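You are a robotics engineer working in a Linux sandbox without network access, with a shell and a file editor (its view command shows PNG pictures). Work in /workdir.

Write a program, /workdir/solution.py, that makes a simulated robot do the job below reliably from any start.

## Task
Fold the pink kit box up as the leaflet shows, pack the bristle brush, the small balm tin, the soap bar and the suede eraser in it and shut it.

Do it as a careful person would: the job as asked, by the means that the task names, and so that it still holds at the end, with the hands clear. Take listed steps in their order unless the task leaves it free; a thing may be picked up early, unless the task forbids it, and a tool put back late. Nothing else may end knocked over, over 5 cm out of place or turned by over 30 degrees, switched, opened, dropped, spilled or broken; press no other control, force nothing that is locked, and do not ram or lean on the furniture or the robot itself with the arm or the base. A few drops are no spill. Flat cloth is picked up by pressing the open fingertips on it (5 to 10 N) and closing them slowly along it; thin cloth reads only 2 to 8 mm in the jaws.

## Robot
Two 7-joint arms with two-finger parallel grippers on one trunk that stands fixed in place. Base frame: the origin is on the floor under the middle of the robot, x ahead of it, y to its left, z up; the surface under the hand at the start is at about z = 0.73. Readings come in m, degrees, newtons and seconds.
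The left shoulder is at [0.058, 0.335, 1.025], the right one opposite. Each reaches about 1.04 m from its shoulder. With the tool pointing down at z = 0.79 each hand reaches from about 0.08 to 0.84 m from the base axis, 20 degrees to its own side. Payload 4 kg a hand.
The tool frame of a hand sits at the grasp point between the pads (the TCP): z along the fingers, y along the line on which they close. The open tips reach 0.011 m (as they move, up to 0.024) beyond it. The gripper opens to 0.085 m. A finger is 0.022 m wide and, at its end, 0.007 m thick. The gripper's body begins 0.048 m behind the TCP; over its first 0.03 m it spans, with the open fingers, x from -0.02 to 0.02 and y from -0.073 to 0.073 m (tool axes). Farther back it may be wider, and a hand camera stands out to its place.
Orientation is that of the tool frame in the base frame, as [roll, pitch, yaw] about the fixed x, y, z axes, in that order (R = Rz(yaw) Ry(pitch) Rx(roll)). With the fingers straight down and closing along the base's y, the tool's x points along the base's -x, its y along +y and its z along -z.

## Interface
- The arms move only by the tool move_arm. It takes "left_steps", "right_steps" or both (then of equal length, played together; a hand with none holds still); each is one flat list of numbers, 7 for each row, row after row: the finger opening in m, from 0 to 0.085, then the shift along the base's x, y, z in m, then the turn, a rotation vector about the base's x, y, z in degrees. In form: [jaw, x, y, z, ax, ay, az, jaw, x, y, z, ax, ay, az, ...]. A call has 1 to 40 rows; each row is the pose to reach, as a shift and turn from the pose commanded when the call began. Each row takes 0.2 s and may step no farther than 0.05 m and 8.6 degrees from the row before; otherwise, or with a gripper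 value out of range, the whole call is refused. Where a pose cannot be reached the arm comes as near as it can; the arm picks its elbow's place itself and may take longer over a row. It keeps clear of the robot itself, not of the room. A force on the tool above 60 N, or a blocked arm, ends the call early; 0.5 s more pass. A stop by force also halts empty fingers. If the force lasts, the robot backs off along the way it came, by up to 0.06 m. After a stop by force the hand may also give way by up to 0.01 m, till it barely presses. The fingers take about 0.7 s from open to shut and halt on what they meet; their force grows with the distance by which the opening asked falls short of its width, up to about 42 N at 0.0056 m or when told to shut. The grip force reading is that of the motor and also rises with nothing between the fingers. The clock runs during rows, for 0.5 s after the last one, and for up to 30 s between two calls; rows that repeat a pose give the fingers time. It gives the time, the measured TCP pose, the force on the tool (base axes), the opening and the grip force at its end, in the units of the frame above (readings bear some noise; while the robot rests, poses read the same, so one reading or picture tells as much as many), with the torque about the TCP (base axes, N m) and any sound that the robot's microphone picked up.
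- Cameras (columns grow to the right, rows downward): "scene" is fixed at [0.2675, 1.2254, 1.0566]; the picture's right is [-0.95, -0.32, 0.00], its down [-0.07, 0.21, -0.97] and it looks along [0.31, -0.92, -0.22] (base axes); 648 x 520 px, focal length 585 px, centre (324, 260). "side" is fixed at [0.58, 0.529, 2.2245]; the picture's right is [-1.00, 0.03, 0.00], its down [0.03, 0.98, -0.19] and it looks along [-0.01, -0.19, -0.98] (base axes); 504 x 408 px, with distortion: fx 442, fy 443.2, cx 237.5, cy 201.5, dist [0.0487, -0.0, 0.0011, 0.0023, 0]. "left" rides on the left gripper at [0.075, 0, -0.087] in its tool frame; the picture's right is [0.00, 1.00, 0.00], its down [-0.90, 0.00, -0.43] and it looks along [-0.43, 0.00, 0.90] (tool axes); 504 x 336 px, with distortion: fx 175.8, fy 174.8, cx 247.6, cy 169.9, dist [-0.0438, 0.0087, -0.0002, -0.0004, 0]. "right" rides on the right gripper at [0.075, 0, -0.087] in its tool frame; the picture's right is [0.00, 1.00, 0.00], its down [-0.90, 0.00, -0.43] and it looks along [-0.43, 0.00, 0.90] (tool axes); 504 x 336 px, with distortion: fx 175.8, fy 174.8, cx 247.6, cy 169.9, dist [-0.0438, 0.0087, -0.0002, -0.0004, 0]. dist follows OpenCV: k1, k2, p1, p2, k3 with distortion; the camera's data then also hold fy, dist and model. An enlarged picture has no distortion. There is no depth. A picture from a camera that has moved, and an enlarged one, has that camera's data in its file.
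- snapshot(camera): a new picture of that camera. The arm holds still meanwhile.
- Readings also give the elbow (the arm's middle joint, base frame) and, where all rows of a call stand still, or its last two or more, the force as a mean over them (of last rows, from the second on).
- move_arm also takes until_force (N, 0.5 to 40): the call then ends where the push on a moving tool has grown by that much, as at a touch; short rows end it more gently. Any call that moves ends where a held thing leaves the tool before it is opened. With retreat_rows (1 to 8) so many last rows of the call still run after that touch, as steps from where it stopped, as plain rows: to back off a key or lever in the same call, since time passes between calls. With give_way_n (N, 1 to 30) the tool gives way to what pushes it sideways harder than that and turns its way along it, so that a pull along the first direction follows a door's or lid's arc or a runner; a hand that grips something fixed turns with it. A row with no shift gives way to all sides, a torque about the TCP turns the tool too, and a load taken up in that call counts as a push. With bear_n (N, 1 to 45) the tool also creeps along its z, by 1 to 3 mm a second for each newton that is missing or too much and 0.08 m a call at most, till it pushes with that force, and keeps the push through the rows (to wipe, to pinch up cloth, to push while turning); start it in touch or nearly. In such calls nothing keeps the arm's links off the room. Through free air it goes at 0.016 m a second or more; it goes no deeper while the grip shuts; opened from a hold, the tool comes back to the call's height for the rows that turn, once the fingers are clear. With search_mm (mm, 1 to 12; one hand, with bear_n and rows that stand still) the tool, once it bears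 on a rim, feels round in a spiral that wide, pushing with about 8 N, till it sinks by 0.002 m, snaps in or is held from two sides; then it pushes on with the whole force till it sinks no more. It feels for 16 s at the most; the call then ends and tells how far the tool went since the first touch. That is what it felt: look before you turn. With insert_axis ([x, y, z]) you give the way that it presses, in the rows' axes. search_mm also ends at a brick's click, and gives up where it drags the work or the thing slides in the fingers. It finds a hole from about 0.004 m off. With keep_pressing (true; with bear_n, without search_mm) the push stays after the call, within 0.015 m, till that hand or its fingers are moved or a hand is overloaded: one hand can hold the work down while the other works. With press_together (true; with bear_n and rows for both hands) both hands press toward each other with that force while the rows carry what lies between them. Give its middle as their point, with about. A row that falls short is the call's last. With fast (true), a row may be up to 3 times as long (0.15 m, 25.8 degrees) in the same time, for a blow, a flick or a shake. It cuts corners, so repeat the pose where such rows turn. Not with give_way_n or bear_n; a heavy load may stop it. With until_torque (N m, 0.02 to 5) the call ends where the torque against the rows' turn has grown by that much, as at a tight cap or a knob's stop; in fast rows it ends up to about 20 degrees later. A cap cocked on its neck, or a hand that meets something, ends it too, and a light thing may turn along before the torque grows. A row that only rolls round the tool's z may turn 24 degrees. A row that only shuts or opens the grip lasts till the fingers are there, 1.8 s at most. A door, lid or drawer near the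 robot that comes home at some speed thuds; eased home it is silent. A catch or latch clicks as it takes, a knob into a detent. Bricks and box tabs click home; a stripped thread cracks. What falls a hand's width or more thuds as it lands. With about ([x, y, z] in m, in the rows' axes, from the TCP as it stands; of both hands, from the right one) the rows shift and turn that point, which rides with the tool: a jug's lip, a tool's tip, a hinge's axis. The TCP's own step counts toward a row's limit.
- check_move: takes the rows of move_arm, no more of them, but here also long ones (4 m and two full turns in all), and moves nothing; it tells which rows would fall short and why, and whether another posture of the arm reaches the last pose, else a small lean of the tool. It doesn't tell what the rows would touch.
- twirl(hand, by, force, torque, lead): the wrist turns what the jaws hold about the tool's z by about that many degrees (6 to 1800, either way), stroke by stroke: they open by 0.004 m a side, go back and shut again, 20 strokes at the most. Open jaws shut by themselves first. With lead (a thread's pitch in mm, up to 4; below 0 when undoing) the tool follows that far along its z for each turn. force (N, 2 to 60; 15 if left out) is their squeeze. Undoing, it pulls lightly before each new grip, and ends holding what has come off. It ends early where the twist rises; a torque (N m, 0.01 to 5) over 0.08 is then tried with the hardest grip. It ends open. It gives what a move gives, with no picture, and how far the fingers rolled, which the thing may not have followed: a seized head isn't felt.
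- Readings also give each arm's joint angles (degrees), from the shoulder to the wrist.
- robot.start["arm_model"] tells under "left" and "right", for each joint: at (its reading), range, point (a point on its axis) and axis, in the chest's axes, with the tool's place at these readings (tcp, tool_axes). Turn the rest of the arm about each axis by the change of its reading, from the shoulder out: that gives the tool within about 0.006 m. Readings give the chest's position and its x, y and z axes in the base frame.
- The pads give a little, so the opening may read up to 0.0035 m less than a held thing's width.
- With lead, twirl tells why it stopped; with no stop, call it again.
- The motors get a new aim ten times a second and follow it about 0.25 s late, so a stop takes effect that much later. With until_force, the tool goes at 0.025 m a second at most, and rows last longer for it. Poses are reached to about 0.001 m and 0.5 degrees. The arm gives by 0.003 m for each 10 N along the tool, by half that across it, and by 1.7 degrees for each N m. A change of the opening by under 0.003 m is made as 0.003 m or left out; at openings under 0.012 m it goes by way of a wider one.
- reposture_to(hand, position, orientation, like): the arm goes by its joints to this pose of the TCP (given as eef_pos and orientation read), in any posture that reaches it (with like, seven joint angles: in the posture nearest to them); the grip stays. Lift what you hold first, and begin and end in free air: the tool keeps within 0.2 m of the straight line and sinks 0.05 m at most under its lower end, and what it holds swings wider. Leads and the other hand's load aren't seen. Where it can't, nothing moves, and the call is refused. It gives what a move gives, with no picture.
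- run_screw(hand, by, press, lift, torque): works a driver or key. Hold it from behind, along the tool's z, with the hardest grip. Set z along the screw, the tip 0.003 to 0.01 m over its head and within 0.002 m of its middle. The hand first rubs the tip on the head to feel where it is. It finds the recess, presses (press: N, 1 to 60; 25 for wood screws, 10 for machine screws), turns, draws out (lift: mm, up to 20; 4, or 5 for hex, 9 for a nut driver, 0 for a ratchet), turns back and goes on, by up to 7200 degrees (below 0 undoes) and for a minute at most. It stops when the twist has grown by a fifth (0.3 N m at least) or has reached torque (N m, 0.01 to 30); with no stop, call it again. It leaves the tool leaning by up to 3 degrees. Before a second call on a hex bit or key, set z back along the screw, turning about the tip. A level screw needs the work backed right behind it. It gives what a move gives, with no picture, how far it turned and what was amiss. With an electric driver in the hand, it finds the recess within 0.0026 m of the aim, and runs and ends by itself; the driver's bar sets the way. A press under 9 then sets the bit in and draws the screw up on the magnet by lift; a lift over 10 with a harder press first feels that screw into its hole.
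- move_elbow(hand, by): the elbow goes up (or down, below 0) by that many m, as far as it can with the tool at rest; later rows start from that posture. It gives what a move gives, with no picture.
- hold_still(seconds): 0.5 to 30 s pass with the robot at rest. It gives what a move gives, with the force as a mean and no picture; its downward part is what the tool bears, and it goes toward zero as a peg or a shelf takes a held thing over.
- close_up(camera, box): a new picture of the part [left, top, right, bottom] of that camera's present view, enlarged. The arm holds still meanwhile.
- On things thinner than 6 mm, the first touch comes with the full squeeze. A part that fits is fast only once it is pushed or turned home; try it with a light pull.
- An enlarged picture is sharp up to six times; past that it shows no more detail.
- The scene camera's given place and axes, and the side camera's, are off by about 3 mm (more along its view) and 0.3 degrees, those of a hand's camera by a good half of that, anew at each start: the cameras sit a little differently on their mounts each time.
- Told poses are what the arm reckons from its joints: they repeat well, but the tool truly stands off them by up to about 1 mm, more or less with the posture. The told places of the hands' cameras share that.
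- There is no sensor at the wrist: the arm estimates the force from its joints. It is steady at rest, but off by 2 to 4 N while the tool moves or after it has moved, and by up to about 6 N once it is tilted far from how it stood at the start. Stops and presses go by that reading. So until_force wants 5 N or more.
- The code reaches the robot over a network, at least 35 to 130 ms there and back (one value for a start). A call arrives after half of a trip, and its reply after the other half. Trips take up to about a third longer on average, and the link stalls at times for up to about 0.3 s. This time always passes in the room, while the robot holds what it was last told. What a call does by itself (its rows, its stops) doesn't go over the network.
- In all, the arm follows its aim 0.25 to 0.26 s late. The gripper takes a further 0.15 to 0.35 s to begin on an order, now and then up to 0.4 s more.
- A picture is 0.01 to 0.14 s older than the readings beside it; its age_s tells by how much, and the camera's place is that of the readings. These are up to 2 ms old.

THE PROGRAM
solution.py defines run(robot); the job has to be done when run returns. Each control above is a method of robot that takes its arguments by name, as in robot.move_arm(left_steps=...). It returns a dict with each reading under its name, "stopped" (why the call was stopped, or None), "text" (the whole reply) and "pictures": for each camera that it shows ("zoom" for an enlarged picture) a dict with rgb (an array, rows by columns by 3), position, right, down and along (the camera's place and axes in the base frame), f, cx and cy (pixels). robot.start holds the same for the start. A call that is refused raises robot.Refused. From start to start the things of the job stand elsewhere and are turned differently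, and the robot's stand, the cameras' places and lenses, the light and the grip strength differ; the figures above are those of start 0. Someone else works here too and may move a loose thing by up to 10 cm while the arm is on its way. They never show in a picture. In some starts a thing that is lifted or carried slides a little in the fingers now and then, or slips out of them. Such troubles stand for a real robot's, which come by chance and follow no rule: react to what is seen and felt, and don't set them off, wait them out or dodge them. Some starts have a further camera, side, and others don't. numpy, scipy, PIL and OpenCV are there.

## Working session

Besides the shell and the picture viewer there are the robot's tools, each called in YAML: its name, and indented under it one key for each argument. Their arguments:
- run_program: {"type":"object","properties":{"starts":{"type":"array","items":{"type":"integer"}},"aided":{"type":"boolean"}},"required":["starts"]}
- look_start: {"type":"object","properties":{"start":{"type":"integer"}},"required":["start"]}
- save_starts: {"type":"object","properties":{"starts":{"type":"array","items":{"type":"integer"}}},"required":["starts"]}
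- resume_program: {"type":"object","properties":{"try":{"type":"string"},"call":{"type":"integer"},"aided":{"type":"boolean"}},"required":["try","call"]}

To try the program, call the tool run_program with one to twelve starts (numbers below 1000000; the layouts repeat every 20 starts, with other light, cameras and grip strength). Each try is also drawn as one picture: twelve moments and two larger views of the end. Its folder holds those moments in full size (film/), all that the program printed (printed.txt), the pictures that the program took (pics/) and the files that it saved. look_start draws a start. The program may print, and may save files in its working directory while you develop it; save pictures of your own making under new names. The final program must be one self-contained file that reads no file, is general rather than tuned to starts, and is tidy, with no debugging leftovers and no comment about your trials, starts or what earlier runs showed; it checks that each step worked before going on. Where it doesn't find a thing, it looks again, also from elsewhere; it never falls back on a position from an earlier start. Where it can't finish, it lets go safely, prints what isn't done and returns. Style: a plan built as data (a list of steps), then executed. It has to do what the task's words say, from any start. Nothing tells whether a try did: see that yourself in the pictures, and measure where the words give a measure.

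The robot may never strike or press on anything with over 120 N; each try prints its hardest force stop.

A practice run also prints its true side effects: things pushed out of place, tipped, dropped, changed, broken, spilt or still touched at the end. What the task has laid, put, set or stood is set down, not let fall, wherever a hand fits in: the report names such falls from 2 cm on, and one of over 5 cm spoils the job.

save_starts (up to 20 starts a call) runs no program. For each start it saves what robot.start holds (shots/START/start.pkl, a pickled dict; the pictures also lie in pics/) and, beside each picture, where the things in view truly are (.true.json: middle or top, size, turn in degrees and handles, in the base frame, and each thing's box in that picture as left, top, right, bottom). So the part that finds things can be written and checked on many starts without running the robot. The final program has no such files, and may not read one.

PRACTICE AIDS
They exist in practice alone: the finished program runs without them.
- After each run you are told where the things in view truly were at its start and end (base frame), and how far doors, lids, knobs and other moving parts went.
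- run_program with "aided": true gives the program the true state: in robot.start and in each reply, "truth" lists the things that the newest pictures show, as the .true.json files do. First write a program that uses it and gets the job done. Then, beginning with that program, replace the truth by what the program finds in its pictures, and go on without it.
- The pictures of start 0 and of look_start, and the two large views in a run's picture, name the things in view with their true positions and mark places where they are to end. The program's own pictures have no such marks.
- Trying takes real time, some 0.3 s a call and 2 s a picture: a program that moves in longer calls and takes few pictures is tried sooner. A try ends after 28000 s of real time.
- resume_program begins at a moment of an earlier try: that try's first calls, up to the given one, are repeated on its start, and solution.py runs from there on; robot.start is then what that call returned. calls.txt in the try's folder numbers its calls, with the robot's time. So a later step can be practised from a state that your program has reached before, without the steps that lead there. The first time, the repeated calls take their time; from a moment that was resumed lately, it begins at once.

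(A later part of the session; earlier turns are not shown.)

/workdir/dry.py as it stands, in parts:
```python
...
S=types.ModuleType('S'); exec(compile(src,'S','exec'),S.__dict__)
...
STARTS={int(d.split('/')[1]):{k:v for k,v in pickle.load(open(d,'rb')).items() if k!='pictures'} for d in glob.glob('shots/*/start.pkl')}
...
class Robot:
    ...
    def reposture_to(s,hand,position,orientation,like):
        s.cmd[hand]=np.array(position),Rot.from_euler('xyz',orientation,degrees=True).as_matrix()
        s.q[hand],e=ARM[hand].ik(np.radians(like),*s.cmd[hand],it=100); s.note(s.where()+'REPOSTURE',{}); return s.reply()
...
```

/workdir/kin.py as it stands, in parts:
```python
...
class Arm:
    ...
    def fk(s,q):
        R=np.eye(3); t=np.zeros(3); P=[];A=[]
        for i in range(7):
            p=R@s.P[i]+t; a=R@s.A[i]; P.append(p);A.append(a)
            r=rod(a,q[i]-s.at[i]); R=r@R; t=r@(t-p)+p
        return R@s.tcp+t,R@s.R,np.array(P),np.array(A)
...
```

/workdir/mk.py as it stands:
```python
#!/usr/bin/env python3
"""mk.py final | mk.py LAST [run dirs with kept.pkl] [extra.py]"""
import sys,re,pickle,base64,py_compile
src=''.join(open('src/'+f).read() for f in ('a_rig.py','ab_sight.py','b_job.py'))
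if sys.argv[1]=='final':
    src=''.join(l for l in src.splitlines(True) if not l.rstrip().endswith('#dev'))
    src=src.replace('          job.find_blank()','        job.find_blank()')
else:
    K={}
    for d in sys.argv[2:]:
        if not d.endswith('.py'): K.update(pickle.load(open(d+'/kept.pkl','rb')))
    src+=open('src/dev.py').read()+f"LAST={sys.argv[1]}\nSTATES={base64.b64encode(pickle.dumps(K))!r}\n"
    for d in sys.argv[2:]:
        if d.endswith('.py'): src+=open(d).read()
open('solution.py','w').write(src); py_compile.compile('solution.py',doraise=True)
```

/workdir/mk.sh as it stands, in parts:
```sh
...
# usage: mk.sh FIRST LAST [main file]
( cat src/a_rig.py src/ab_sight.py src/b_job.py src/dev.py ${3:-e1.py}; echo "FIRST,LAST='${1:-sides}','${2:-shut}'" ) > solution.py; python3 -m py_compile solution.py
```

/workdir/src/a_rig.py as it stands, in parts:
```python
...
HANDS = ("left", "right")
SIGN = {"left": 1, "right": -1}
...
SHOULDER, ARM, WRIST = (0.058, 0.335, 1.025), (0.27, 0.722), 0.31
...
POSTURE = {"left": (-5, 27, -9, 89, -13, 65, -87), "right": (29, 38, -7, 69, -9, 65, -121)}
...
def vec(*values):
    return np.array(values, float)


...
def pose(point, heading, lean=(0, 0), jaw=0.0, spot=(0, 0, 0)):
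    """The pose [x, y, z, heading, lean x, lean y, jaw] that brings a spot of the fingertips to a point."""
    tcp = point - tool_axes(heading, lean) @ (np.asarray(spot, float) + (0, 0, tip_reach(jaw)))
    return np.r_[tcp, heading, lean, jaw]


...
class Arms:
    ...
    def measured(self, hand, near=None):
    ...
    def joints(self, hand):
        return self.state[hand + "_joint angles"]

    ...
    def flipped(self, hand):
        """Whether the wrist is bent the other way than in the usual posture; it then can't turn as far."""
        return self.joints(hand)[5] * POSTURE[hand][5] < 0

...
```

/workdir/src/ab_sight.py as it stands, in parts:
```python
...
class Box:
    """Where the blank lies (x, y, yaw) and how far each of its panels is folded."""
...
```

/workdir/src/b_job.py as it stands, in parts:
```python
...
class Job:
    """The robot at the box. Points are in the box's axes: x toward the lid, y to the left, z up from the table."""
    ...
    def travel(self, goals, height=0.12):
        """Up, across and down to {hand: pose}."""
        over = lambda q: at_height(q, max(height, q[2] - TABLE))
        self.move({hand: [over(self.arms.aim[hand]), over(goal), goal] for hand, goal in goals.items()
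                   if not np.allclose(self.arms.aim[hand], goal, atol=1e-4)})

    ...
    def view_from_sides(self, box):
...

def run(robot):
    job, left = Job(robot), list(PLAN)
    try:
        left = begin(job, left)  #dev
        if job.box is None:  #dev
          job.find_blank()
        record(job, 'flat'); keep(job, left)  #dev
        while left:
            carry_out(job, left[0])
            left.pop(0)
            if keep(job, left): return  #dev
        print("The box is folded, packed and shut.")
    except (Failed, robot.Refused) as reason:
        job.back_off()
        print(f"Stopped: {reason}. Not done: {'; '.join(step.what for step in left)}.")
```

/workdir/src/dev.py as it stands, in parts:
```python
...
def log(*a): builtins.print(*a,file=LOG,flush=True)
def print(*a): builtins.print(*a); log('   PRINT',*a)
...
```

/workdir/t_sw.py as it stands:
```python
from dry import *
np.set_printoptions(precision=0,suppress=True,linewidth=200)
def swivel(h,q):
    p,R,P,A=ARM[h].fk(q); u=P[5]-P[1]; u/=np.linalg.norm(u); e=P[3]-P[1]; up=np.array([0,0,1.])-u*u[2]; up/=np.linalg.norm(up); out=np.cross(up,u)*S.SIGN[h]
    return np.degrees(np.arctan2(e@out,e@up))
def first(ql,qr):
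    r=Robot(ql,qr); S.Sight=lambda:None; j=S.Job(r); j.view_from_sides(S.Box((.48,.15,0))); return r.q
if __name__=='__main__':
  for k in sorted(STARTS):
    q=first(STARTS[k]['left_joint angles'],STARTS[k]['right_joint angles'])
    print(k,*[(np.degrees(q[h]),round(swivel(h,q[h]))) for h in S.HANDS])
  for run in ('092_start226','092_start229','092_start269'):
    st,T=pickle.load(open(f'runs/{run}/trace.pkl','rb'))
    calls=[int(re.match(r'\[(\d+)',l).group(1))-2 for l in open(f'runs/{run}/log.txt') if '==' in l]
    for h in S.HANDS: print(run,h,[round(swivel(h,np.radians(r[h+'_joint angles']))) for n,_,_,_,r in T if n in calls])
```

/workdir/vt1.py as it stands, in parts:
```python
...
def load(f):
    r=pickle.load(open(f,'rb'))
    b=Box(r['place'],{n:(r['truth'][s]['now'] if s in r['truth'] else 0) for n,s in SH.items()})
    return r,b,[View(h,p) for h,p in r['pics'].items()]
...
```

```bash
cd /workdir && python3 - <<'E'
from t_sw import *
print(len(STARTS))
for h in S.HANDS:
    Q=np.array([STARTS[k][h+'_joint angles'] for k in STARTS]); sw=np.array([swivel(h,np.radians(q)) for q in Q]); P=np.array([STARTS[k][h+'_eef_pos'] for k in STARTS])*1000
    print(h,Q.min(0),Q.max(0),np.percentile(sw,[0,5,50,95,100]),P.min(0),P.max(0))
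    for k,q,w in zip(STARTS,Q,sw):
        if q[1]<10 or q[5]<30 or abs(q[0])>60 or abs(q[2])>100 or abs(q[4])>60 or abs(w)>35 or abs(q[6])<110: print('  ',k,q,round(w))
print({tuple(np.round(np.abs(STARTS[k][h+'_orientation']))) for k in STARTS for h in S.HANDS},{round(STARTS[k]['chest position'][2],2) for k in STARTS})
E
df -h . | tail -1
```

```text
129
left [ -45.   16.  -77.   57.  -27.   68. -161.] [ 40.  49.  54.  92.  47.  91. 160.] [-30.   2.  19.  39.  55.] [373.  26. 963.] [ 564.  363. 1072.]
   1140 [-33.  33. -69.  92.  32.  77. 140.] 38
   1009 [-45.  29. -77.  90.  29.  84. 147.] 38
   1120 [-29.  40. -72.  81.  38.  86. 138.] 46
   1129 [-32.  40. -64.  86.  37.  77. 145.] 41
   1069 [-33.  39. -71.  86.  37.  82. 140.] 44
   1127 [-24.  41. -58.  79.  34.  78. 147.] 39
   249 [-28.  36. -66.  80.  33.  85. 143.] 41
   1160 [-22.  40. -54.  78.  33.  78. 148.] 36
   1015 [-22.  39. -70.  84.  37.  82. 132.] 44
   1080 [-32.  49. -76.  80.  47.  86. 139.] 55
right [ -50.  -40.  -89.   70.  -40.   70. -157.] [120.  45.  83.  95.  44.  95. 151.] [-45. -44.  31.  49.  60.] [ 418. -469.  962.] [ 586.  -95. 1070.]
   1128 [-32.  34. -74.  84.  33.  86. 138.] 43
   1046 [-38.  39. -64.  86.  35.  77. 151.] 40
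   1151 [-33.  40. -62.  84.  36.  76. 148.] 40
   5 [  21.   43.   64.   75.  -38.   84. -140.] -44
   1138 [-45.  36. -86.  90.  36.  88. 138.] 49
   17 [-26.  33. -67.  81.  30.  86. 140.] 38
   1126 [  33.   38.   72.   89.  -37.   80. -137.] -43
   1068 [-39.  39. -66.  86.  36.  79. 151.] 41
   1063 [-29.  43. -62.  81.  38.  79. 146.] 42
   1124 [  37.   41.   72.   88.  -40.   79. -142.] -45
   1144 [-44.  38. -86.  92.  38.  86. 136.] 50
   1048 [-35.  34. -76.  84.  33.  87. 139.] 43
   1028 [-28.  43. -63.  80.  38.  80. 145.] 43
   1005 [-29.  33. -71.  81.  31.  87. 139.] 41
   1092 [-33.  40. -62.  82.  36.  79. 150.] 41
   1008 [-43.  34. -84.  87.  34.  89. 140.] 46
   1088 [-34.  33. -71.  89.  32.  80. 140.] 39
   1105 [  36.   40.   72.   88.  -38.   81. -141.] -45
   13 [-27.  42. -62.  79.  37.  80. 146.] 42
   112 [-39.  39. -82.  92.  39.  84. 134.] 50
   6 [  39.   33.   83.   91.  -33.   85. -134.] -44
   14 [-41.  36. -83.  88.  35.  87. 138.] 47
   1065 [-50.  33. -81.  86.  32.  89. 149.] 44
   1123 [-40.  39. -70.  84.  37.  82. 150.] 44
   1034 [  39.   39.   74.   94.  -39.   77. -139.] -44
   234 [120. -40.  76.  95.  39.  95. 136.] 60
   1106 [-42.  34. -83.  87.  34.  88. 140.] 46
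   1125 [-28.  42. -61.  79.  36.  80. 147.] 41
   1052 [  39.   38.   74.   92.  -38.   79. -142.] -44
   1025 [-32.  33. -73.  82.  31.  88. 140.] 41
   1003 [-42.  34. -82.  86.  34.  88. 140.] 45
   1054 [-46.  39. -88.  94.  40.  86. 135.] 52
   1159 [-24.  44. -60.  78.  38.  78. 144.] 42
   1153 [-36.  33. -76.  83.  32.  88. 141.] 42
   1072 [-30.  33. -68.  87.  31.  81. 140.] 38
   1146 [-46.  34. -86.  88.  34.  89. 141.] 47
   1133 [-24.  32. -64.  80.  28.  85. 141.] 36
   1122 [-24.  32. -63.  82.  28.  83. 141.] 35
   1018 [-41.  37. -83.  89.  37.  86. 137.] 48
   1152 [-34.  37. -77.  87.  36.  85. 136.] 46
   1010 [-30.  43. -65.  82.  39.  79. 145.] 44
   1108 [-43.  33. -83.  86.  33.  89. 141.] 45
   1141 [-27.  44. -61.  79.  38.  79. 146.] 42
   226 [-36.  39. -66.  83.  36.  80. 150.] 42
   1148 [-32.  40. -61.  82.  35.  78. 149.] 40
   10 [-28.  43. -63.  80.  38.  79. 145.] 43
   1023 [-40.  44. -76.  91.  44.  79. 139.] 50
   18 [-35.  39. -65.  82.  36.  82. 150.] 42
   15 [-26.  33. -67.  81.  30.  86. 140.] 38
   1043 [-32.  40. -62.  81.  35.  80. 149.] 40
   1045 [  25.   45.   65.   77.  -40.   82. -142.] -45
   1114 [  33.   37.   73.   90.  -36.   80. -137.] -43
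   1026 [-40.  39. -69.  84.  37.  81. 150.] 43
   1137 [-24.  40. -57.  83.  34.  76. 145.] 37
   12 [-36.  39. -64.  84.  36.  79. 150.] 41
   4 [-29.  40. -60.  80.  34.  79. 149.] 39
   1017 [-36.  36. -79.  87.  36.  86. 137.] 46
   1158 [-26.  32. -65.  84.  29.  82. 141.] 36
   1145 [  39.   37.   76.   91.  -37.   80. -140.] -44
   1134 [-35.  39. -63.  85.  35.  77. 150.] 40
   1143 [-37.  35. -79.  86.  34.  87. 138.] 45
   1094 [-33.  39. -64.  81.  35.  82. 150.] 41
   1066 [-48.  37. -89.  92.  37.  88. 138.] 51
   1103 [-35.  38. -79.  89.  38.  84. 135.] 47
   1014 [-41.  38. -84.  91.  38.  86. 136.] 49
{(np.float64(180.0), np.float64(0.0), np.float64(180.0))} {1.02, 1.03}
/dev/vda        252G  5.8G   76G   8% /
```

```bash
cd /workdir && python3 - <<'E'
def sub(s,old,new):
    assert old in s, old
    return s.replace(old,new)
p='src/a_rig.py'; s=open(p).read()
s=sub(s,'''        """Whether the wrist is bent the other way than in the usual posture; it then can't turn as far."""
        return self.joints(hand)[5] * POSTURE[hand][5] < 0''','''        """Whether shoulder or wrist is bent the other way than in the usual posture; the arm then can't turn as far."""
        return any(self.joints(hand)[k] * POSTURE[hand][k] < 0 for k in (1, 5))''')
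open(p,'w').write(s)
E
python3 - <<'E'
from dry import *
np.set_printoptions(precision=2,suppress=True,linewidth=200)
a=np.radians(STARTS[234]['right_joint angles']); b=np.radians([29,36,-7,64,-9,70,-121]); A=ARM['right']; pa,pb=A.fk(a)[0],A.fk(b)[0]
for t in np.linspace(0,1,7): p,R,P,_=A.fk(a+t*(b-a)); print(p,R[:,2],round(np.linalg.norm(p-pa-t*(pb-pa)),2))
E
./mk.py 1
```

```text
[ 0.42 -0.34  1.07] [ 0. -0. -1.] 0.0
[ 0.42 -0.3   1.17] [ 0.23  0.04 -0.97] 0.11
[ 0.41 -0.23  1.23] [ 0.37  0.04 -0.93] 0.18
[ 0.42 -0.14  1.23] [ 0.41  0.03 -0.91] 0.2
[ 0.45 -0.05  1.18] [ 0.35  0.05 -0.94] 0.15
[0.49 0.02 1.1 ] [ 0.2   0.12 -0.97] 0.08
[0.53 0.06 1.02] [ 0.02  0.28 -0.96] 0.0
```

run_program:
  starts: [234]
  aided: true

```text
start 234: the program ran to its end; ended at 71 s after 27 calls; force stops 0; side effects: none; picture: runs/101_start234/film.png
truly, at the start (base frame, m): pink kit box middle [0.458, 0.115, 0.731], turned -85.0 degrees; bristle brush middle [0.505, -0.21, 0.749], turned -90.0 degrees; pink kit box inside top [0.459, 0.116, 0.733], turned -85.0 degrees; small balm tin middle [0.43, -0.145, 0.748], turned -90.0 degrees; soap bar middle [0.425, -0.238, 0.748], turned -86.0 degrees; suede eraser middle [0.352, -0.18, 0.747], turned -95.0 degrees; pink kit box back wall middle [0.559, 0.124, 0.731], turned to -0.0 degrees (shut 90.0, open 0.0); pink kit box right back ear middle [0.568, 0.008, 0.731], turned to 0.0 degrees (shut 90.0, open 0.0); pink kit box right side middle [0.467, 0.0, 0.731], turned to 0.0 degrees (shut 90.0, open 0.0); pink kit box lid middle [0.654, 0.132, 0.731], turned to 0.0 degrees (shut 90.0, open 0.0); pink kit box right lid wing middle [0.666, 0.027, 0.731], turned to 0.0 degrees (shut 90.0, open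 0.0); goods board middle [0.43, -0.19, 0.734], turned -90.0 degrees; pink kit box left back ear middle [0.548, 0.239, 0.731], turned to 0.0 degrees (shut 90.0, open 0.0); pink kit box left side middle [0.448, 0.231, 0.731], turned to 0.0 degrees (shut 90.0, open 0.0); pink kit box front wall middle [0.357, 0.107, 0.731], turned to -0.0 degrees (shut 90.0, open 0.0); pink kit box right front ear middle [0.365, -0.009, 0.731], turned to -0.0 degrees (shut 90.0, open 0.0)
truly, at the end (base frame, m): pink kit box middle [0.458, 0.118, 0.732], turned -85.0 degrees; bristle brush middle [0.505, -0.21, 0.749], turned -90.0 degrees; pink kit box inside top [0.46, 0.118, 0.733], turned -85.0 degrees; small balm tin middle [0.43, -0.145, 0.748], turned -90.0 degrees; soap bar middle [0.425, -0.238, 0.748], turned -86.0 degrees; suede eraser middle [0.352, -0.18, 0.747], turned -95.0 degrees; pink kit box right side middle [0.466, 0.018, 0.755], turned to 69.5 degrees (shut 90.0, open 0.0); pink kit box right back ear middle [0.566, 0.026, 0.754], turned to -1.2 degrees (shut 90.0, open 0.0); pink kit box left side middle [0.448, 0.234, 0.732], turned to 0.0 degrees (shut 90.0, open 0.0); pink kit box left back ear middle [0.549, 0.242, 0.732], turned to 0.0 degrees (shut 90.0, open 0.0); pink kit box back wall middle [0.559, 0.126, 0.732], turned to 0.0 degrees (shut 90.0, open 0.0); pink kit box right front ear middle [0.364, 0.009, 0.754], turned to -1.1 degrees (shut 90.0, open 0.0); pink kit box right lid wing middle [0.666, 0.029, 0.732], turned to 0.0 degrees (shut 90.0, open 0.0); pink kit box left front ear middle [0.346, 0.225, 0.732], turned to 0.1 degrees (shut 90.0, open 0.0); pink kit box left lid wing middle [0.649, 0.24, 0.732], turned to 0.0 degrees (shut 90.0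, open 0.0); pink kit box lid middle [0.655, 0.134, 0.732], turned to -0.0 degrees (shut 90.0, open 0.0)
truly, parts that move: pink kit box back wall turns from 90 (shut) to 0 (open) degrees: -0 at the start, -0 to -0 on the way, 0 at the end; pink kit box right back ear turns from 90 (shut) to 0 (open) degrees: 0 at the start, -2.6 to 0 on the way, -1.2 at the end; pink kit box right side turns from 90 (shut) to 0 (open) degrees: 0 at the start, 0 to 136 on the way, 69.5 at the end; pink kit box lid turns from 90 (shut) to 0 (open) degrees: 0 at the start, 0 to 0 on the way, -0 at the end; pink kit box right lid wing turns from 90 (shut) to 0 (open) degrees: 0 at the start, 0 to 0 on the way, 0 at the end; pink kit box left back ear turns from 90 (shut) to 0 (open) degrees: 0 at the start, 0 to 0 on the way, 0 at the end; pink kit box left side turns from 90 (shut) to 0 (open) degrees: 0 at the start, 0 to 0 on the way, 0 at the end; pink kit box front wall turns from 90 (shut) to 0 (open) degrees: -0 at the start, -0 to 0.1 on the way, 0 at the end
```

```bash
cd /workdir && cut -c1-330 runs/095_start234/log.txt
```

```text
cut: runs/095_start234/log.txt: No such file or directory
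```

```bash
cd /workdir && cut -c1-250 runs/101_start234/log.txt; head -8 runs/101_start234/calls.txt; python3 - <<'E'
import pickle
st,T=pickle.load(open('runs/101_start234/trace.pkl','rb'))
for n,name,a,aim,r in T:
    if name=='reposture_to': print(n,[l for l in r['text'].splitlines() if not l.startswith(('left_','right_','chest'))])
E
```

```text
   REPOSTURE right [26.4, 37.0, -12.5, 62.6, -5.1, 72.1, -124.5] [ 0.2 -0.   0.3  0.2  0.1 -0.3]
   REPOSTURE left [-6.2, 27.0, -9.7, 89.2, -11.8, 64.1, -87.3] [-0.1  0.2 -0.   0.  -0.  -0. ]
[12] == flat  t=44 [456.6 115.5   4.7] m0.97  err [-1.   0.1 -0.1] J l60,95,30 r64,133,43
[18] edge lag=19.9 shift=-1.7,0.2:  box 458,115,5 |l z4 e3,3,17 F-3,10,41 |r z-0 e1,-20,1 F1,-28,9
[20] flip: sR=11 box 458,118,5 |r z23 e-1,0,-0 F3,2,-2
[22] over: sR=136 feR=-3 beR=-3 box 458,118,5 |r z30 e-1,-1,2 F1,-2,3
[27] == raise_side right t=71 [457.1 118.3   4.6] m0.99 sR=69/70 err [-0.7  0.3  0.1] J l15,95,31 r36,132,7
1 8.0 s move_arm
2 21.7 s reposture_to
3 24.0 s move_arm
4 26.6 s reposture_to
5 26.6 s snapshot
6 26.7 s snapshot
7 40.6 s move_arm
8 40.7 s snapshot
2 ['time: 21.7']
4 ['time: 26.6']
```

```bash
cd /workdir && python3 - <<'E'
from dry import *
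g=np.random.default_rng(1); C=[]
w=lambda a:(a+180)%360-180
for k in [1080,1120,1009,1054,1023,1066,1105,6,1,1129,1146,9,226,1034]:
    for h in S.HANDS:
        q=np.array(STARTS[k][h+'_joint angles'])
        sh=q.copy(); sh[[0,1,2]]=w(q[0]+180),-q[1],w(q[2]+180)
        wr=q.copy(); wr[[4,5,6]]=w(q[4]+180),-q[5],w(q[6]+180)
        if abs(q[0])>27: C.append((h,STARTS[k][h+'_eef_pos'],sh.round().tolist()))
        if g.random()<.15: C.append((h,STARTS[k][h+'_eef_pos'],wr.round().tolist()))
open('x_odd.py','w').write(f"ODD={C!r}\n"+'''
def run(robot):
    job=Job(robot); B=Box((.48,.15,0)); Job.view=lambda s,h,t=None: type('V',(),dict(hand=h,table=None))
    for h,p,like in ODD:
        try:
            job.travel({o:pose(vec(.5,.3*SIGN[o],1.0),0) for o in HANDS})
            r=robot.reposture_to(hand=h,position=list(p),orientation=[180,0,180],like=like)
        except robot.Refused as e:
            log('setup refused',h,like,str(e)[:150]); continue
        log('CASE',h,like,np.round(r[h+'_joint angles']))
        job.arms.state=r; job.arms.aim[h]=job.arms.measured(h,r[h+'_joint angles'][6]*-SIGN[h])
        try: job.view_from_sides(B)
        except (Failed,robot.Refused) as e: log('  FAILED',str(e)[:250])
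''')
print(len(C))
E
./mk.py 1 x_odd.py
```

```text
17
```

run_program:
  starts: [14]
  aided: true

```text
start 14: the program ran to its end; ended at 457 s after 81 calls; force stops 0; side effects: none; picture: runs/102_start14/film.png
truly, at the start (base frame, m): pink kit box middle [0.458, 0.115, 0.731], turned -85.0 degrees; bristle brush middle [0.505, -0.21, 0.749], turned -90.0 degrees; pink kit box inside top [0.459, 0.116, 0.733], turned -85.0 degrees; small balm tin middle [0.43, -0.145, 0.748], turned -90.0 degrees; soap bar middle [0.425, -0.238, 0.748], turned -86.0 degrees; suede eraser middle [0.352, -0.18, 0.747], turned -95.0 degrees; pink kit box right side middle [0.467, 0.0, 0.731], turned to 0.0 degrees (shut 90.0, open 0.0); pink kit box right front ear middle [0.365, -0.009, 0.731], turned to -0.0 degrees (shut 90.0, open 0.0); pink kit box front wall middle [0.357, 0.107, 0.731], turned to -0.0 degrees (shut 90.0, open 0.0); pink kit box right back ear middle [0.568, 0.008, 0.731], turned to 0.0 degrees (shut 90.0, open 0.0); pink kit box back wall middle [0.559, 0.124, 0.731], turned to -0.0 degrees (shut 90.0, open 0.0); pink kit box wall top middle [0.329, 0.105, 0.731], turned to -0.0 degrees (shut 90.0, open 0.0); pink kit box inner wall middle [0.302, 0.102, 0.731], turned to 0.0 degrees (shut 90.0, open 0.0); pink kit box left side middle [0.448, 0.231, 0.731], turned to 0.0 degrees (shut 90.0, open 0.0); pink kit box left front ear middle [0.346, 0.223, 0.731], turned to -0.0 degrees (shut 90.0, open 0.0); pink kit box left back ear middle [0.548, 0.239, 0.731], turned to 0.0 degrees (shut 90.0, open 0.0)
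truly, at the end (base frame, m): pink kit box middle [0.458, 0.115, 0.731], turned -85.0 degrees; bristle brush middle [0.505, -0.21, 0.749], turned -90.0 degrees; pink kit box inside top [0.459, 0.116, 0.733], turned -85.0 degrees; small balm tin middle [0.43, -0.145, 0.748], turned -90.0 degrees; soap bar middle [0.425, -0.238, 0.748], turned -86.0 degrees; suede eraser middle [0.352, -0.18, 0.747], turned -95.0 degrees; pink kit box left back ear middle [0.548, 0.239, 0.731], turned to 0.0 degrees (shut 90.0, open 0.0); pink kit box right back ear middle [0.568, 0.008, 0.731], turned to 0.0 degrees (shut 90.0, open 0.0); pink kit box back wall middle [0.559, 0.124, 0.731], turned to -0.0 degrees (shut 90.0, open 0.0); pink kit box left side middle [0.448, 0.231, 0.731], turned to 0.0 degrees (shut 90.0, open 0.0); pink kit box right side middle [0.467, 0.0, 0.731], turned to 0.0 degrees (shut 90.0, open 0.0); pink kit box left lid wing middle [0.649, 0.237, 0.731], turned to 0.0 degrees (shut 90.0, open 0.0); pink kit box right lid wing middle [0.666, 0.027, 0.731], turned to 0.0 degrees (shut 90.0, open 0.0); pink kit box lid middle [0.654, 0.132, 0.731], turned to 0.0 degrees (shut 90.0, open 0.0); pink kit box right front ear middle [0.365, -0.009, 0.731], turned to -0.0 degrees (shut 90.0, open 0.0); pink kit box front wall middle [0.357, 0.107, 0.731], turned to -0.0 degrees (shut 90.0, open 0.0)
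truly, parts that move: pink kit box right side turns from 90 (shut) to 0 (open) degrees: 0 at the start, 0 to 0 on the way, 0 at the end; pink kit box right front ear turns from 90 (shut) to 0 (open) degrees: -0 at the start, -0 to -0 on the way, -0 at the end; pink kit box front wall turns from 90 (shut) to 0 (open) degrees: -0 at the start, -0 to -0 on the way, -0 at the end; pink kit box right back ear turns from 90 (shut) to 0 (open) degrees: 0 at the start, 0 to 0 on the way, 0 at the end; pink kit box back wall turns from 90 (shut) to 0 (open) degrees: -0 at the start, -0 to -0 on the way, -0 at the end; pink kit box wall top turns from 90 (shut) to 0 (open) degrees: -0 at the start, -0 to -0 on the way, -0 at the end; pink kit box inner wall turns from 90 (shut) to 0 (open) degrees: 0 at the start, 0 to 0 on the way, 0 at the end; pink kit box left side turns from 90 (shut) to 0 (open) degrees: 0 at the start, 0 to 0 on the way, 0 at the end
```

```bash
cd /workdir && sed 's/\] \[ *-*0\..*/]/; s/\.0//g' $(ls -d runs/*_start14 | tail -1)/log.txt | cut -c1-260
```

```text
CASE left [148, -49, 104, 80, 47, 86, 139] [143. -49. 100.  84.  48.  86. 138.]
   REPOSTURE left [-6.6, 24.6, -10.4, 83.3, -11.3, 72.2, -89.2]
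CASE left [151, -40, 108, 81, 38, 86, 138] [146. -40. 102.  84.  40.  86. 137.]
   REPOSTURE left [-6.9, 24.6, -11, 83.3, -10.8, 72.2, -89.8]
CASE left [-29, 40, -72, 81, -142, -86, -42] [ -29.   39.  -71.   81. -144.  -85.  -41.]
   REPOSTURE left [-7.7, 24.6, -12.1, 83.3, -10.3, 72, -90.1]
CASE left [135, -29, 103, 90, 29, 84, 147] [128. -30.  96.  93.  30.  84. 146.]
   REPOSTURE left [-7.1, 24.5, -11.5, 83.5, -10.5, 71.8, -90]
CASE right [134, -39, 92, 94, 40, 86, 135] [129. -40.  87.  97.  40.  86. 134.]
   REPOSTURE right [26.6, 37, -12.2, 62.5, -5.2, 72.2, -124.7]
CASE right [140, -44, 104, 91, 44, 79, 139] [135. -45.  99.  94.  46.  80. 138.]
   REPOSTURE right [26, 36.9, -13.3, 62.9, -4.6, 71.8, -125.1]
CASE right [-40, 44, -76, 91, -136, -79, -41] [ -39.   43.  -74.   91. -138.  -78.  -39.]
   REPOSTURE right [26.3, 37.2, -13.1, 62.3, -4.4, 72.4, -125.1]
CASE right [132, -37, 91, 92, 37, 88, 138] [127. -38.  87.  95.  38.  88. 137.]
   REPOSTURE right [26.8, 36.9, -12.3, 62.5, -4.7, 72.3, -124.8]
CASE right [-144, -40, -108, 88, -38, 81, -141] [-147.  -43. -105.   85.  -42.   84. -137.]
   REPOSTURE right [25.7, 37, -14.2, 62.8, -3.6, 71.8, -125.7]
CASE right [-141, -33, -97, 91, -33, 85, -134] [-146.  -37.  -96.   87.  -37.   89. -130.]
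   REPOSTURE right [25.8, 37.2, -14.2, 62.5, -3.5, 72.1, -125.7]
CASE left [0, 30, -34, 78, -163, -76, -34]
   REPOSTURE left [-7.5, 24.5, -11.4, 83.6, -11.1, 71.8, -89.3]
CASE left [148, -40, 116, 86, 37, 77, 145] [143. -42. 110.  89.  40.  77. 144.]
   REPOSTURE left [-6.4, 24.5, -10.3, 83.4, -11.2, 72, -89.3]
CASE right [134, -34, 94, 88, 34, 89, 141] [128. -35.  89.  91.  35.  90. 140.]
   REPOSTURE right [26.1, 37.2, -13.4, 62.5, -4.4, 72.3, -125.1]
CASE left [-153, -28, -133, 91, -21, 71, -156] [-152.  -32. -125.   88.  -27.   74. -150.]
   REPOSTURE left [-7.4, 24.6, -11.8, 83.4, -10.6, 71.9, -90.1]
setup refused left [-141, -18, 174, 85, 2, 77, 134] it found no way there; nothing moved
CASE right [144, -39, 114, 83, 36, 80, 150] [138. -40. 109.  86.  38.  81. 148.]
   REPOSTURE right [26.5, 37.2, -12.6, 62.2, -4.7, 72.5, -125]
CASE right [-141, -39, -106, 94, -39, 77, -139] [-144.  -43. -104.   90.  -42.   81. -136.]
   REPOSTURE right [25.9, 37.1, -13.6, 62.6, -4.2, 71.9, -125]
```

```bash
cd /workdir && ./mk.py final && awk 'length>120' solution.py; cp solution.py v/solution_103.py; sed -n 280,510p solution.py
```

```text
           "small balm tin": (-0.26, 0.08), "soap bar": (-0.27, 0.66), "suede eraser": (0.09, -0.31)}
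CUT_EDGE = 100
# fault: how much a patch differs in size from the top of the good that lies flat
Seen = namedtuple("Seen", "fault place yaw length")
FLAT, UNSEEN = 0.35, Seen(1.5, None, 0, 0)
# What the gripper hides from its own camera, as (down, right) over the focal length
SHUT_FINGERS = mirrored([(0.06, 0.11), (0.28, 0.18), (0.29, 0.47), (1.2, 1.8)])
OPEN_FINGERS = mirrored([(0.58, 0.25), (0.08, 0.27), (0.08, 0.52), (0.38, 0.78), (0.66, 1.6), (1.8, 1.8)])


def surest(sightings):
    return min(sightings, key=lambda seen: seen.fault)


class View:
    """A picture of a hand's camera, freed of distortion. `table` is the table's colour, if it is known."""

    def __init__(self, hand, picture, table=None, fingers=SHUT_FINGERS):
        self.hand = hand
        self.origin = vec(*picture["position"])
        self.axes = np.c_[picture["right"], picture["down"], picture["along"]]
        self.focal = vec(picture["f"], picture.get("fy", picture["f"]))
        self.centre = vec(picture["cx"], picture["cy"])
        lens = np.array([[self.focal[0], 0, self.centre[0]], [0, self.focal[1], self.centre[1]], [0, 0, 1]])
        rgb = cv2.undistort(picture["rgb"].astype(np.float32), lens, vec(*picture.get("dist", [0] * 5)))
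        self.size = rgb.shape[1::-1]
        light = cv2.GaussianBlur(rgb.sum(2), (0, 0), 2)
        self.light = light / np.percentile(light, 80)
        self.lit = np.clip(self.light * 6 - 0.7, 0, 1)
        self.free = cv2.fillPoly(np.ones_like(light), [np.int32(np.fliplr(fingers) * self.focal + self.centre)], 0)
        self.trust = self.lit * self.free
        colour = np.log(cv2.GaussianBlur(rgb, (0, 0), 0.6) + 4) @ COLOUR_AXES.T
        self.table = np.median(colour[self.trust > 0.9], axis=0) if table is None else table
        self.colour = colour - self.table
        self.pink = np.clip((self.colour[..., 0] - 0.04) / 0.32, 0, 1)

    def pixels(self, points, mount):
        """Where points fall in the picture; `mount` corrects the camera's place (mm) and axes (degrees)."""
        seen = ((points - self.origin) @ self.axes - mount[:3] / 1000) @ turn(mount[3:], 1)
        return seen[..., :2] / np.maximum(seen[..., 2:], 0.01) * self.focal + self.centre

    def draw(self, shapes, mount):
        """The pink that the blank would show: its faces count fully, its cut edges little."""
        panels, slots = shapes
        canvas = np.zeros((self.size[1] * 3, self.size[0] * 3), np.uint8)
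        fine = lambda points: np.int32((self.pixels(np.array(points), mount) * 3 + 1) * 16)
        nearness = lambda middle: 3 * middle[2] - np.linalg.norm(middle - self.origin)
        for name in sorted(panels, key=lambda name: nearness(panels[name][0].mean(0))):
            outline, normal = panels[name]
            up = normal * CARD / 2 * np.sign((self.origin - outline[0]) @ normal)
            face, back = fine([outline + up, outline - up])
            for edge in range(len(face)):
                cut = edge > 0 and name != "base" and (name, edge) not in CREASES
                band = np.array([face[edge - 1], face[edge], back[edge], back[edge - 1]])
                cv2.fillConvexPoly(canvas, band, CUT_EDGE if cut else 255, shift=4)
            cv2.fillPoly(canvas, [face], 255, shift=4)
            if name == "base":
                cv2.fillPoly(canvas, fine(slots), CUT_EDGE, shift=4)
        drawn = cv2.resize(canvas, self.size, interpolation=cv2.INTER_AREA).astype(np.float32) / 255
        return cv2.GaussianBlur(drawn, (0, 0), 1.2) ** 2

    def misfit(self, shapes, mount, blur):
        gap, stride = (self.draw(shapes, mount) - self.pink) * self.trust, max(1, int(blur))
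        return cv2.GaussianBlur(gap, (0, 0), blur)[::stride, ::stride].ravel() * stride

    def likeness(self, name):
        """For each pixel, how likely it shows this thing. Very dark pixels count only if they are green."""
        seen = np.maximum(self.colour, (-0.3, -1))
        odds = {kind: np.exp(-np.sum(((seen - colour) / COLOUR_SPREAD) ** 2, axis=2) / 2)
                for kind, colour in COLOURS.items()}
        return odds[name] / (sum(odds.values()) + np.exp(-12)) * np.maximum(self.lit, seen[..., 0] < -0.2)

    def from_above(self, image, middle, radius, mount):
        """An image of this view, laid on the level of `middle` with a pixel for each mm, and each pixel's (x, y)."""
        span = np.arange(-radius, radius, 0.001)
        grid = np.dstack([*np.meshgrid(span, span), np.zeros((len(span),) * 2)]) + middle
        return cv2.remap(np.float32(image), np.float32(self.pixels(grid, mount)), None, cv2.INTER_LINEAR), grid[..., :2]

    def patches(self, image, *area):
        """Outlines (x, y) of the patches where an image of this view is high."""
        image, places = self.from_above(image * self.free, *area)
        mask = np.uint8(image > 0.5)
        for operation, size in ((cv2.MORPH_CLOSE, 5), (cv2.MORPH_OPEN, 7)):
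            mask = cv2.morphologyEx(mask, operation, cv2.getStructuringElement(cv2.MORPH_ELLIPSE, (size, size)))
        outlines = cv2.findContours(mask, cv2.RETR_EXTERNAL, cv2.CHAIN_APPROX_NONE)[0]
        return [np.float32(places[outline[:, 0, 1], outline[:, 0, 0]]) for outline in outlines]

    def disc(self, diameter, *area):
        """The middle of the best round edge of that diameter, light or dark, and the share of it that shows."""
        image, places = self.from_above(np.dstack([np.log(self.light + 0.05), self.free]), *area)
        slope = np.gradient(image[..., 0], axis=1) + 1j * np.gradient(image[..., 0], axis=0)
        edges = slope ** 2 / (abs(slope) ** 2 + 1e-4) * (image[..., 1] > 0.99)
        spokes = np.add.outer(1j * np.arange(-40, 41), np.arange(-40, 41))
        ring = np.exp(-((abs(spokes) - diameter * 500) / 1.5) ** 2)
        share = fftconvolve(edges, ring / ring.sum() * np.exp(-2j * np.angle(spokes)), "same").real
        return places.reshape(-1, 2)[share.argmax()], share.max()


def descend(misfit, start, spread, step, blurs):
    """Gauss-Newton on pictures, from blurred to sharp. Each value is drawn to its start, by its spread."""
    values = start.copy()
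    for blur in blurs:
        steps = step * max(1, blur / 2)
        for _ in range(6):
            now = misfit(values, blur)
            slope = np.array([(misfit(values + d, blur) - misfit(values - d, blur)) / (2 * d.sum())
                              for d in np.diag(steps)])
            weighed = slope / (1 + (now / max(1, int(blur)) / 0.4) ** 2)
            change = np.linalg.solve(weighed @ slope.T + np.diag(spread ** -2.0),
                                     weighed @ now + (values - start) / spread ** 2)
            values -= change
            if np.all(abs(change) < 0.15 * steps):
                break
    return values


class Sight:
    """Finds the box, by matching its folded outline, and the goods, by colour, in the hands' pictures."""

    SPREAD, STEP = (0.05, 0.05, 10), (0.001, 0.001, 0.3)

    def __init__(self):
        self.mounts = dict.fromkeys(HANDS, np.zeros(6))

    def misfit(self, views, box, blur, mounts=None):
        shapes = box.shapes()
        return np.concatenate([view.misfit(shapes, (mounts or self.mounts)[view.hand], blur) for view in views])

    def cost(self, views, box):
        return np.sum(self.misfit(views, box, 1.5) ** 2)

    def matches(self, views, box):
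        """Whether the pink in and around the box's outline is mostly what the box explains."""
        shared = either = 0
        for view in views:
            drawn = view.draw(box.shapes(), self.mounts[view.hand])
            near = view.trust * cv2.dilate(drawn, np.ones((21, 21)))
            shared += np.sum(near * np.minimum(drawn, view.pink))
            either += np.sum(near * np.maximum(drawn, view.pink))
        return shared > max(0.65 * either, 2000)

    def fit(self, views, box, blurs, folds=()):
        """The box nearby, with these folds free, that matches the pictures best."""
        build = lambda values: Box(values[:3], {**box.angle, **dict(zip(folds, values[3:]))})
        return build(descend(lambda values, blur: self.misfit(views, build(values), blur),
                             np.r_[box.place, [box.angle[name] for name in folds]],
                             np.r_[self.SPREAD, [8] * len(folds)], np.r_[self.STEP, [1.5] * len(folds)], blurs))

    def search(self, views, box):
        """The box at the largest pink patch, wherever that lies."""
        found = [box]
        middle = np.mean([outline.mean(0) for outline, _ in Box((0, 0, 0), box.angle).shapes()[0].values()], axis=0)
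        for view in views:
            patches = view.patches(view.pink * view.lit, box.point(0.05, 0, CARD), 0.4, self.mounts[view.hand])
            for patch in sorted(patches, key=cv2.contourArea)[-1:]:
                for yaw in (0, 90, 180, -90):
                    place = (*(patch.mean(0) - (turn((0, 0, 1), yaw) @ middle)[:2]), yaw)
                    found.append(self.fit(views, Box(place, box.angle), (16, 8, 3)))
        return min(found, key=lambda box: self.cost(views, box))

    def calibrate(self, views, box):
        """From views with each hand turned two ways, learn how the cameras sit. Returns the box."""
        mounts = lambda values: dict(zip(HANDS, values[3:].reshape(2, 6)))
        values = descend(lambda values, blur: self.misfit(views, Box(values[:3], box.angle), blur, mounts(values)),
                         np.r_[box.place, np.zeros(12)], np.r_[self.SPREAD, np.tile(np.repeat((1.5, 0.2), 3), 2)],
                         np.r_[self.STEP, np.tile(np.repeat((1, 0.2), 3), 2)], (3, 1.5, 0.7))
        self.mounts = mounts(values)
        return Box(values[:3], box.angle)

    def track(self, views, box, expected):
        """The box after a step that should have brought some folds to the expected angles."""
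        found = []
        for angle in ({**box.angle, **expected}, box.angle):
            guess = self.fit(views, Box(box.place, angle), (8, 3))
            for name in [*expected] * min(2, len(expected)):
                trials = [Box(guess.place, {**guess.angle, name: a}) for a in (angle[name], *range(0, 121, 6))]
                guess = min(trials, key=lambda trial: self.cost(views, trial)
                            + 0.3 * abs(trial.angle[name] - angle[name]))
            found.append(self.fit(views, guess, (3, 1.5, 0.7), [*expected]))
            if all(abs(found[0].angle[name] - expected[name]) < 10 for name in expected):
                break
        return min(found, key=lambda box: self.cost(views, box))

    def outlines(self, view, name, middle, radius):
        """The patches of a good's colour, if it stands on the level of `middle` and within `radius` of it."""
        return view.patches(view.likeness(name), middle + (0, 0, GOODS[name].size[2]), radius, self.mounts[view.hand])

    def rims(self, view, names, middle):
        """Points (x, y) round those of these goods that lie near `middle`. Specks of their colours don't count."""
        points = [patch + (patch - patch.mean(0)) * (GOODS[name].size[0] / GOODS[name].patch[0] - 1)
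                  for name in names for patch in self.outlines(view, name, middle, 0.16)
                  if cv2.contourArea(patch) > 0.00025]
        return np.concatenate([np.empty((0, 2)), *points])

    def find(self, view, name, middle, radius):
        """The patch that is most like the good. The tin may also lie on its lid and show a disc of bare metal."""
        good, found = GOODS[name], [UNSEEN]
        for patch in self.outlines(view, name, middle, radius):
            centre, sides, yaw = cv2.minAreaRect(patch * 1000)
            fault = np.sum(abs(np.log((vec(max(sides), min(sides)) + 1) / 1000 / good.patch)))
            found.append(Seen(fault, vec(*centre) / 1000, yaw + 90 * (sides[1] > sides[0]), max(sides) / 1000))
        if is_round(name) and surest(found).fault > FLAT:
            place, share = view.disc(0.92 * good.size[0], middle + (0, 0, good.size[2]), radius, self.mounts[view.hand])
            if share > 0.72:
                found.append(Seen(1.2 - share, place, 0, good.size[0]))
        return surest(found)


# ---------------------------------------------------------------- the work

SQUEEZE = 0.005
# Where the goods are looked for: the hand's x, y and heading, and the middle and half size of the area, by the box
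LOOKOUTS = ((0.06, -0.25, -90), (-0.02, -0.04, -90), (0.06, -0.35, -90), (0.05, -0.29, -30), (-0.03, -0.2, -105),
            (0, -0.1, -20), (0, 0.12, -90), (0, 0.28, -90))
NEARBY = (0.05, -0.1), (0.22, 0.42)


def raised(q, by):
    return q + vec(0, 0, by, 0, 0, 0, 0)


def at_height(q, z):
    return np.r_[q[:2], TABLE + z, q[3:]]


def opened(q, jaw):
    return np.r_[q[:6], jaw]


def toward(degrees):
    return vec(cos(degrees), sin(degrees))
```

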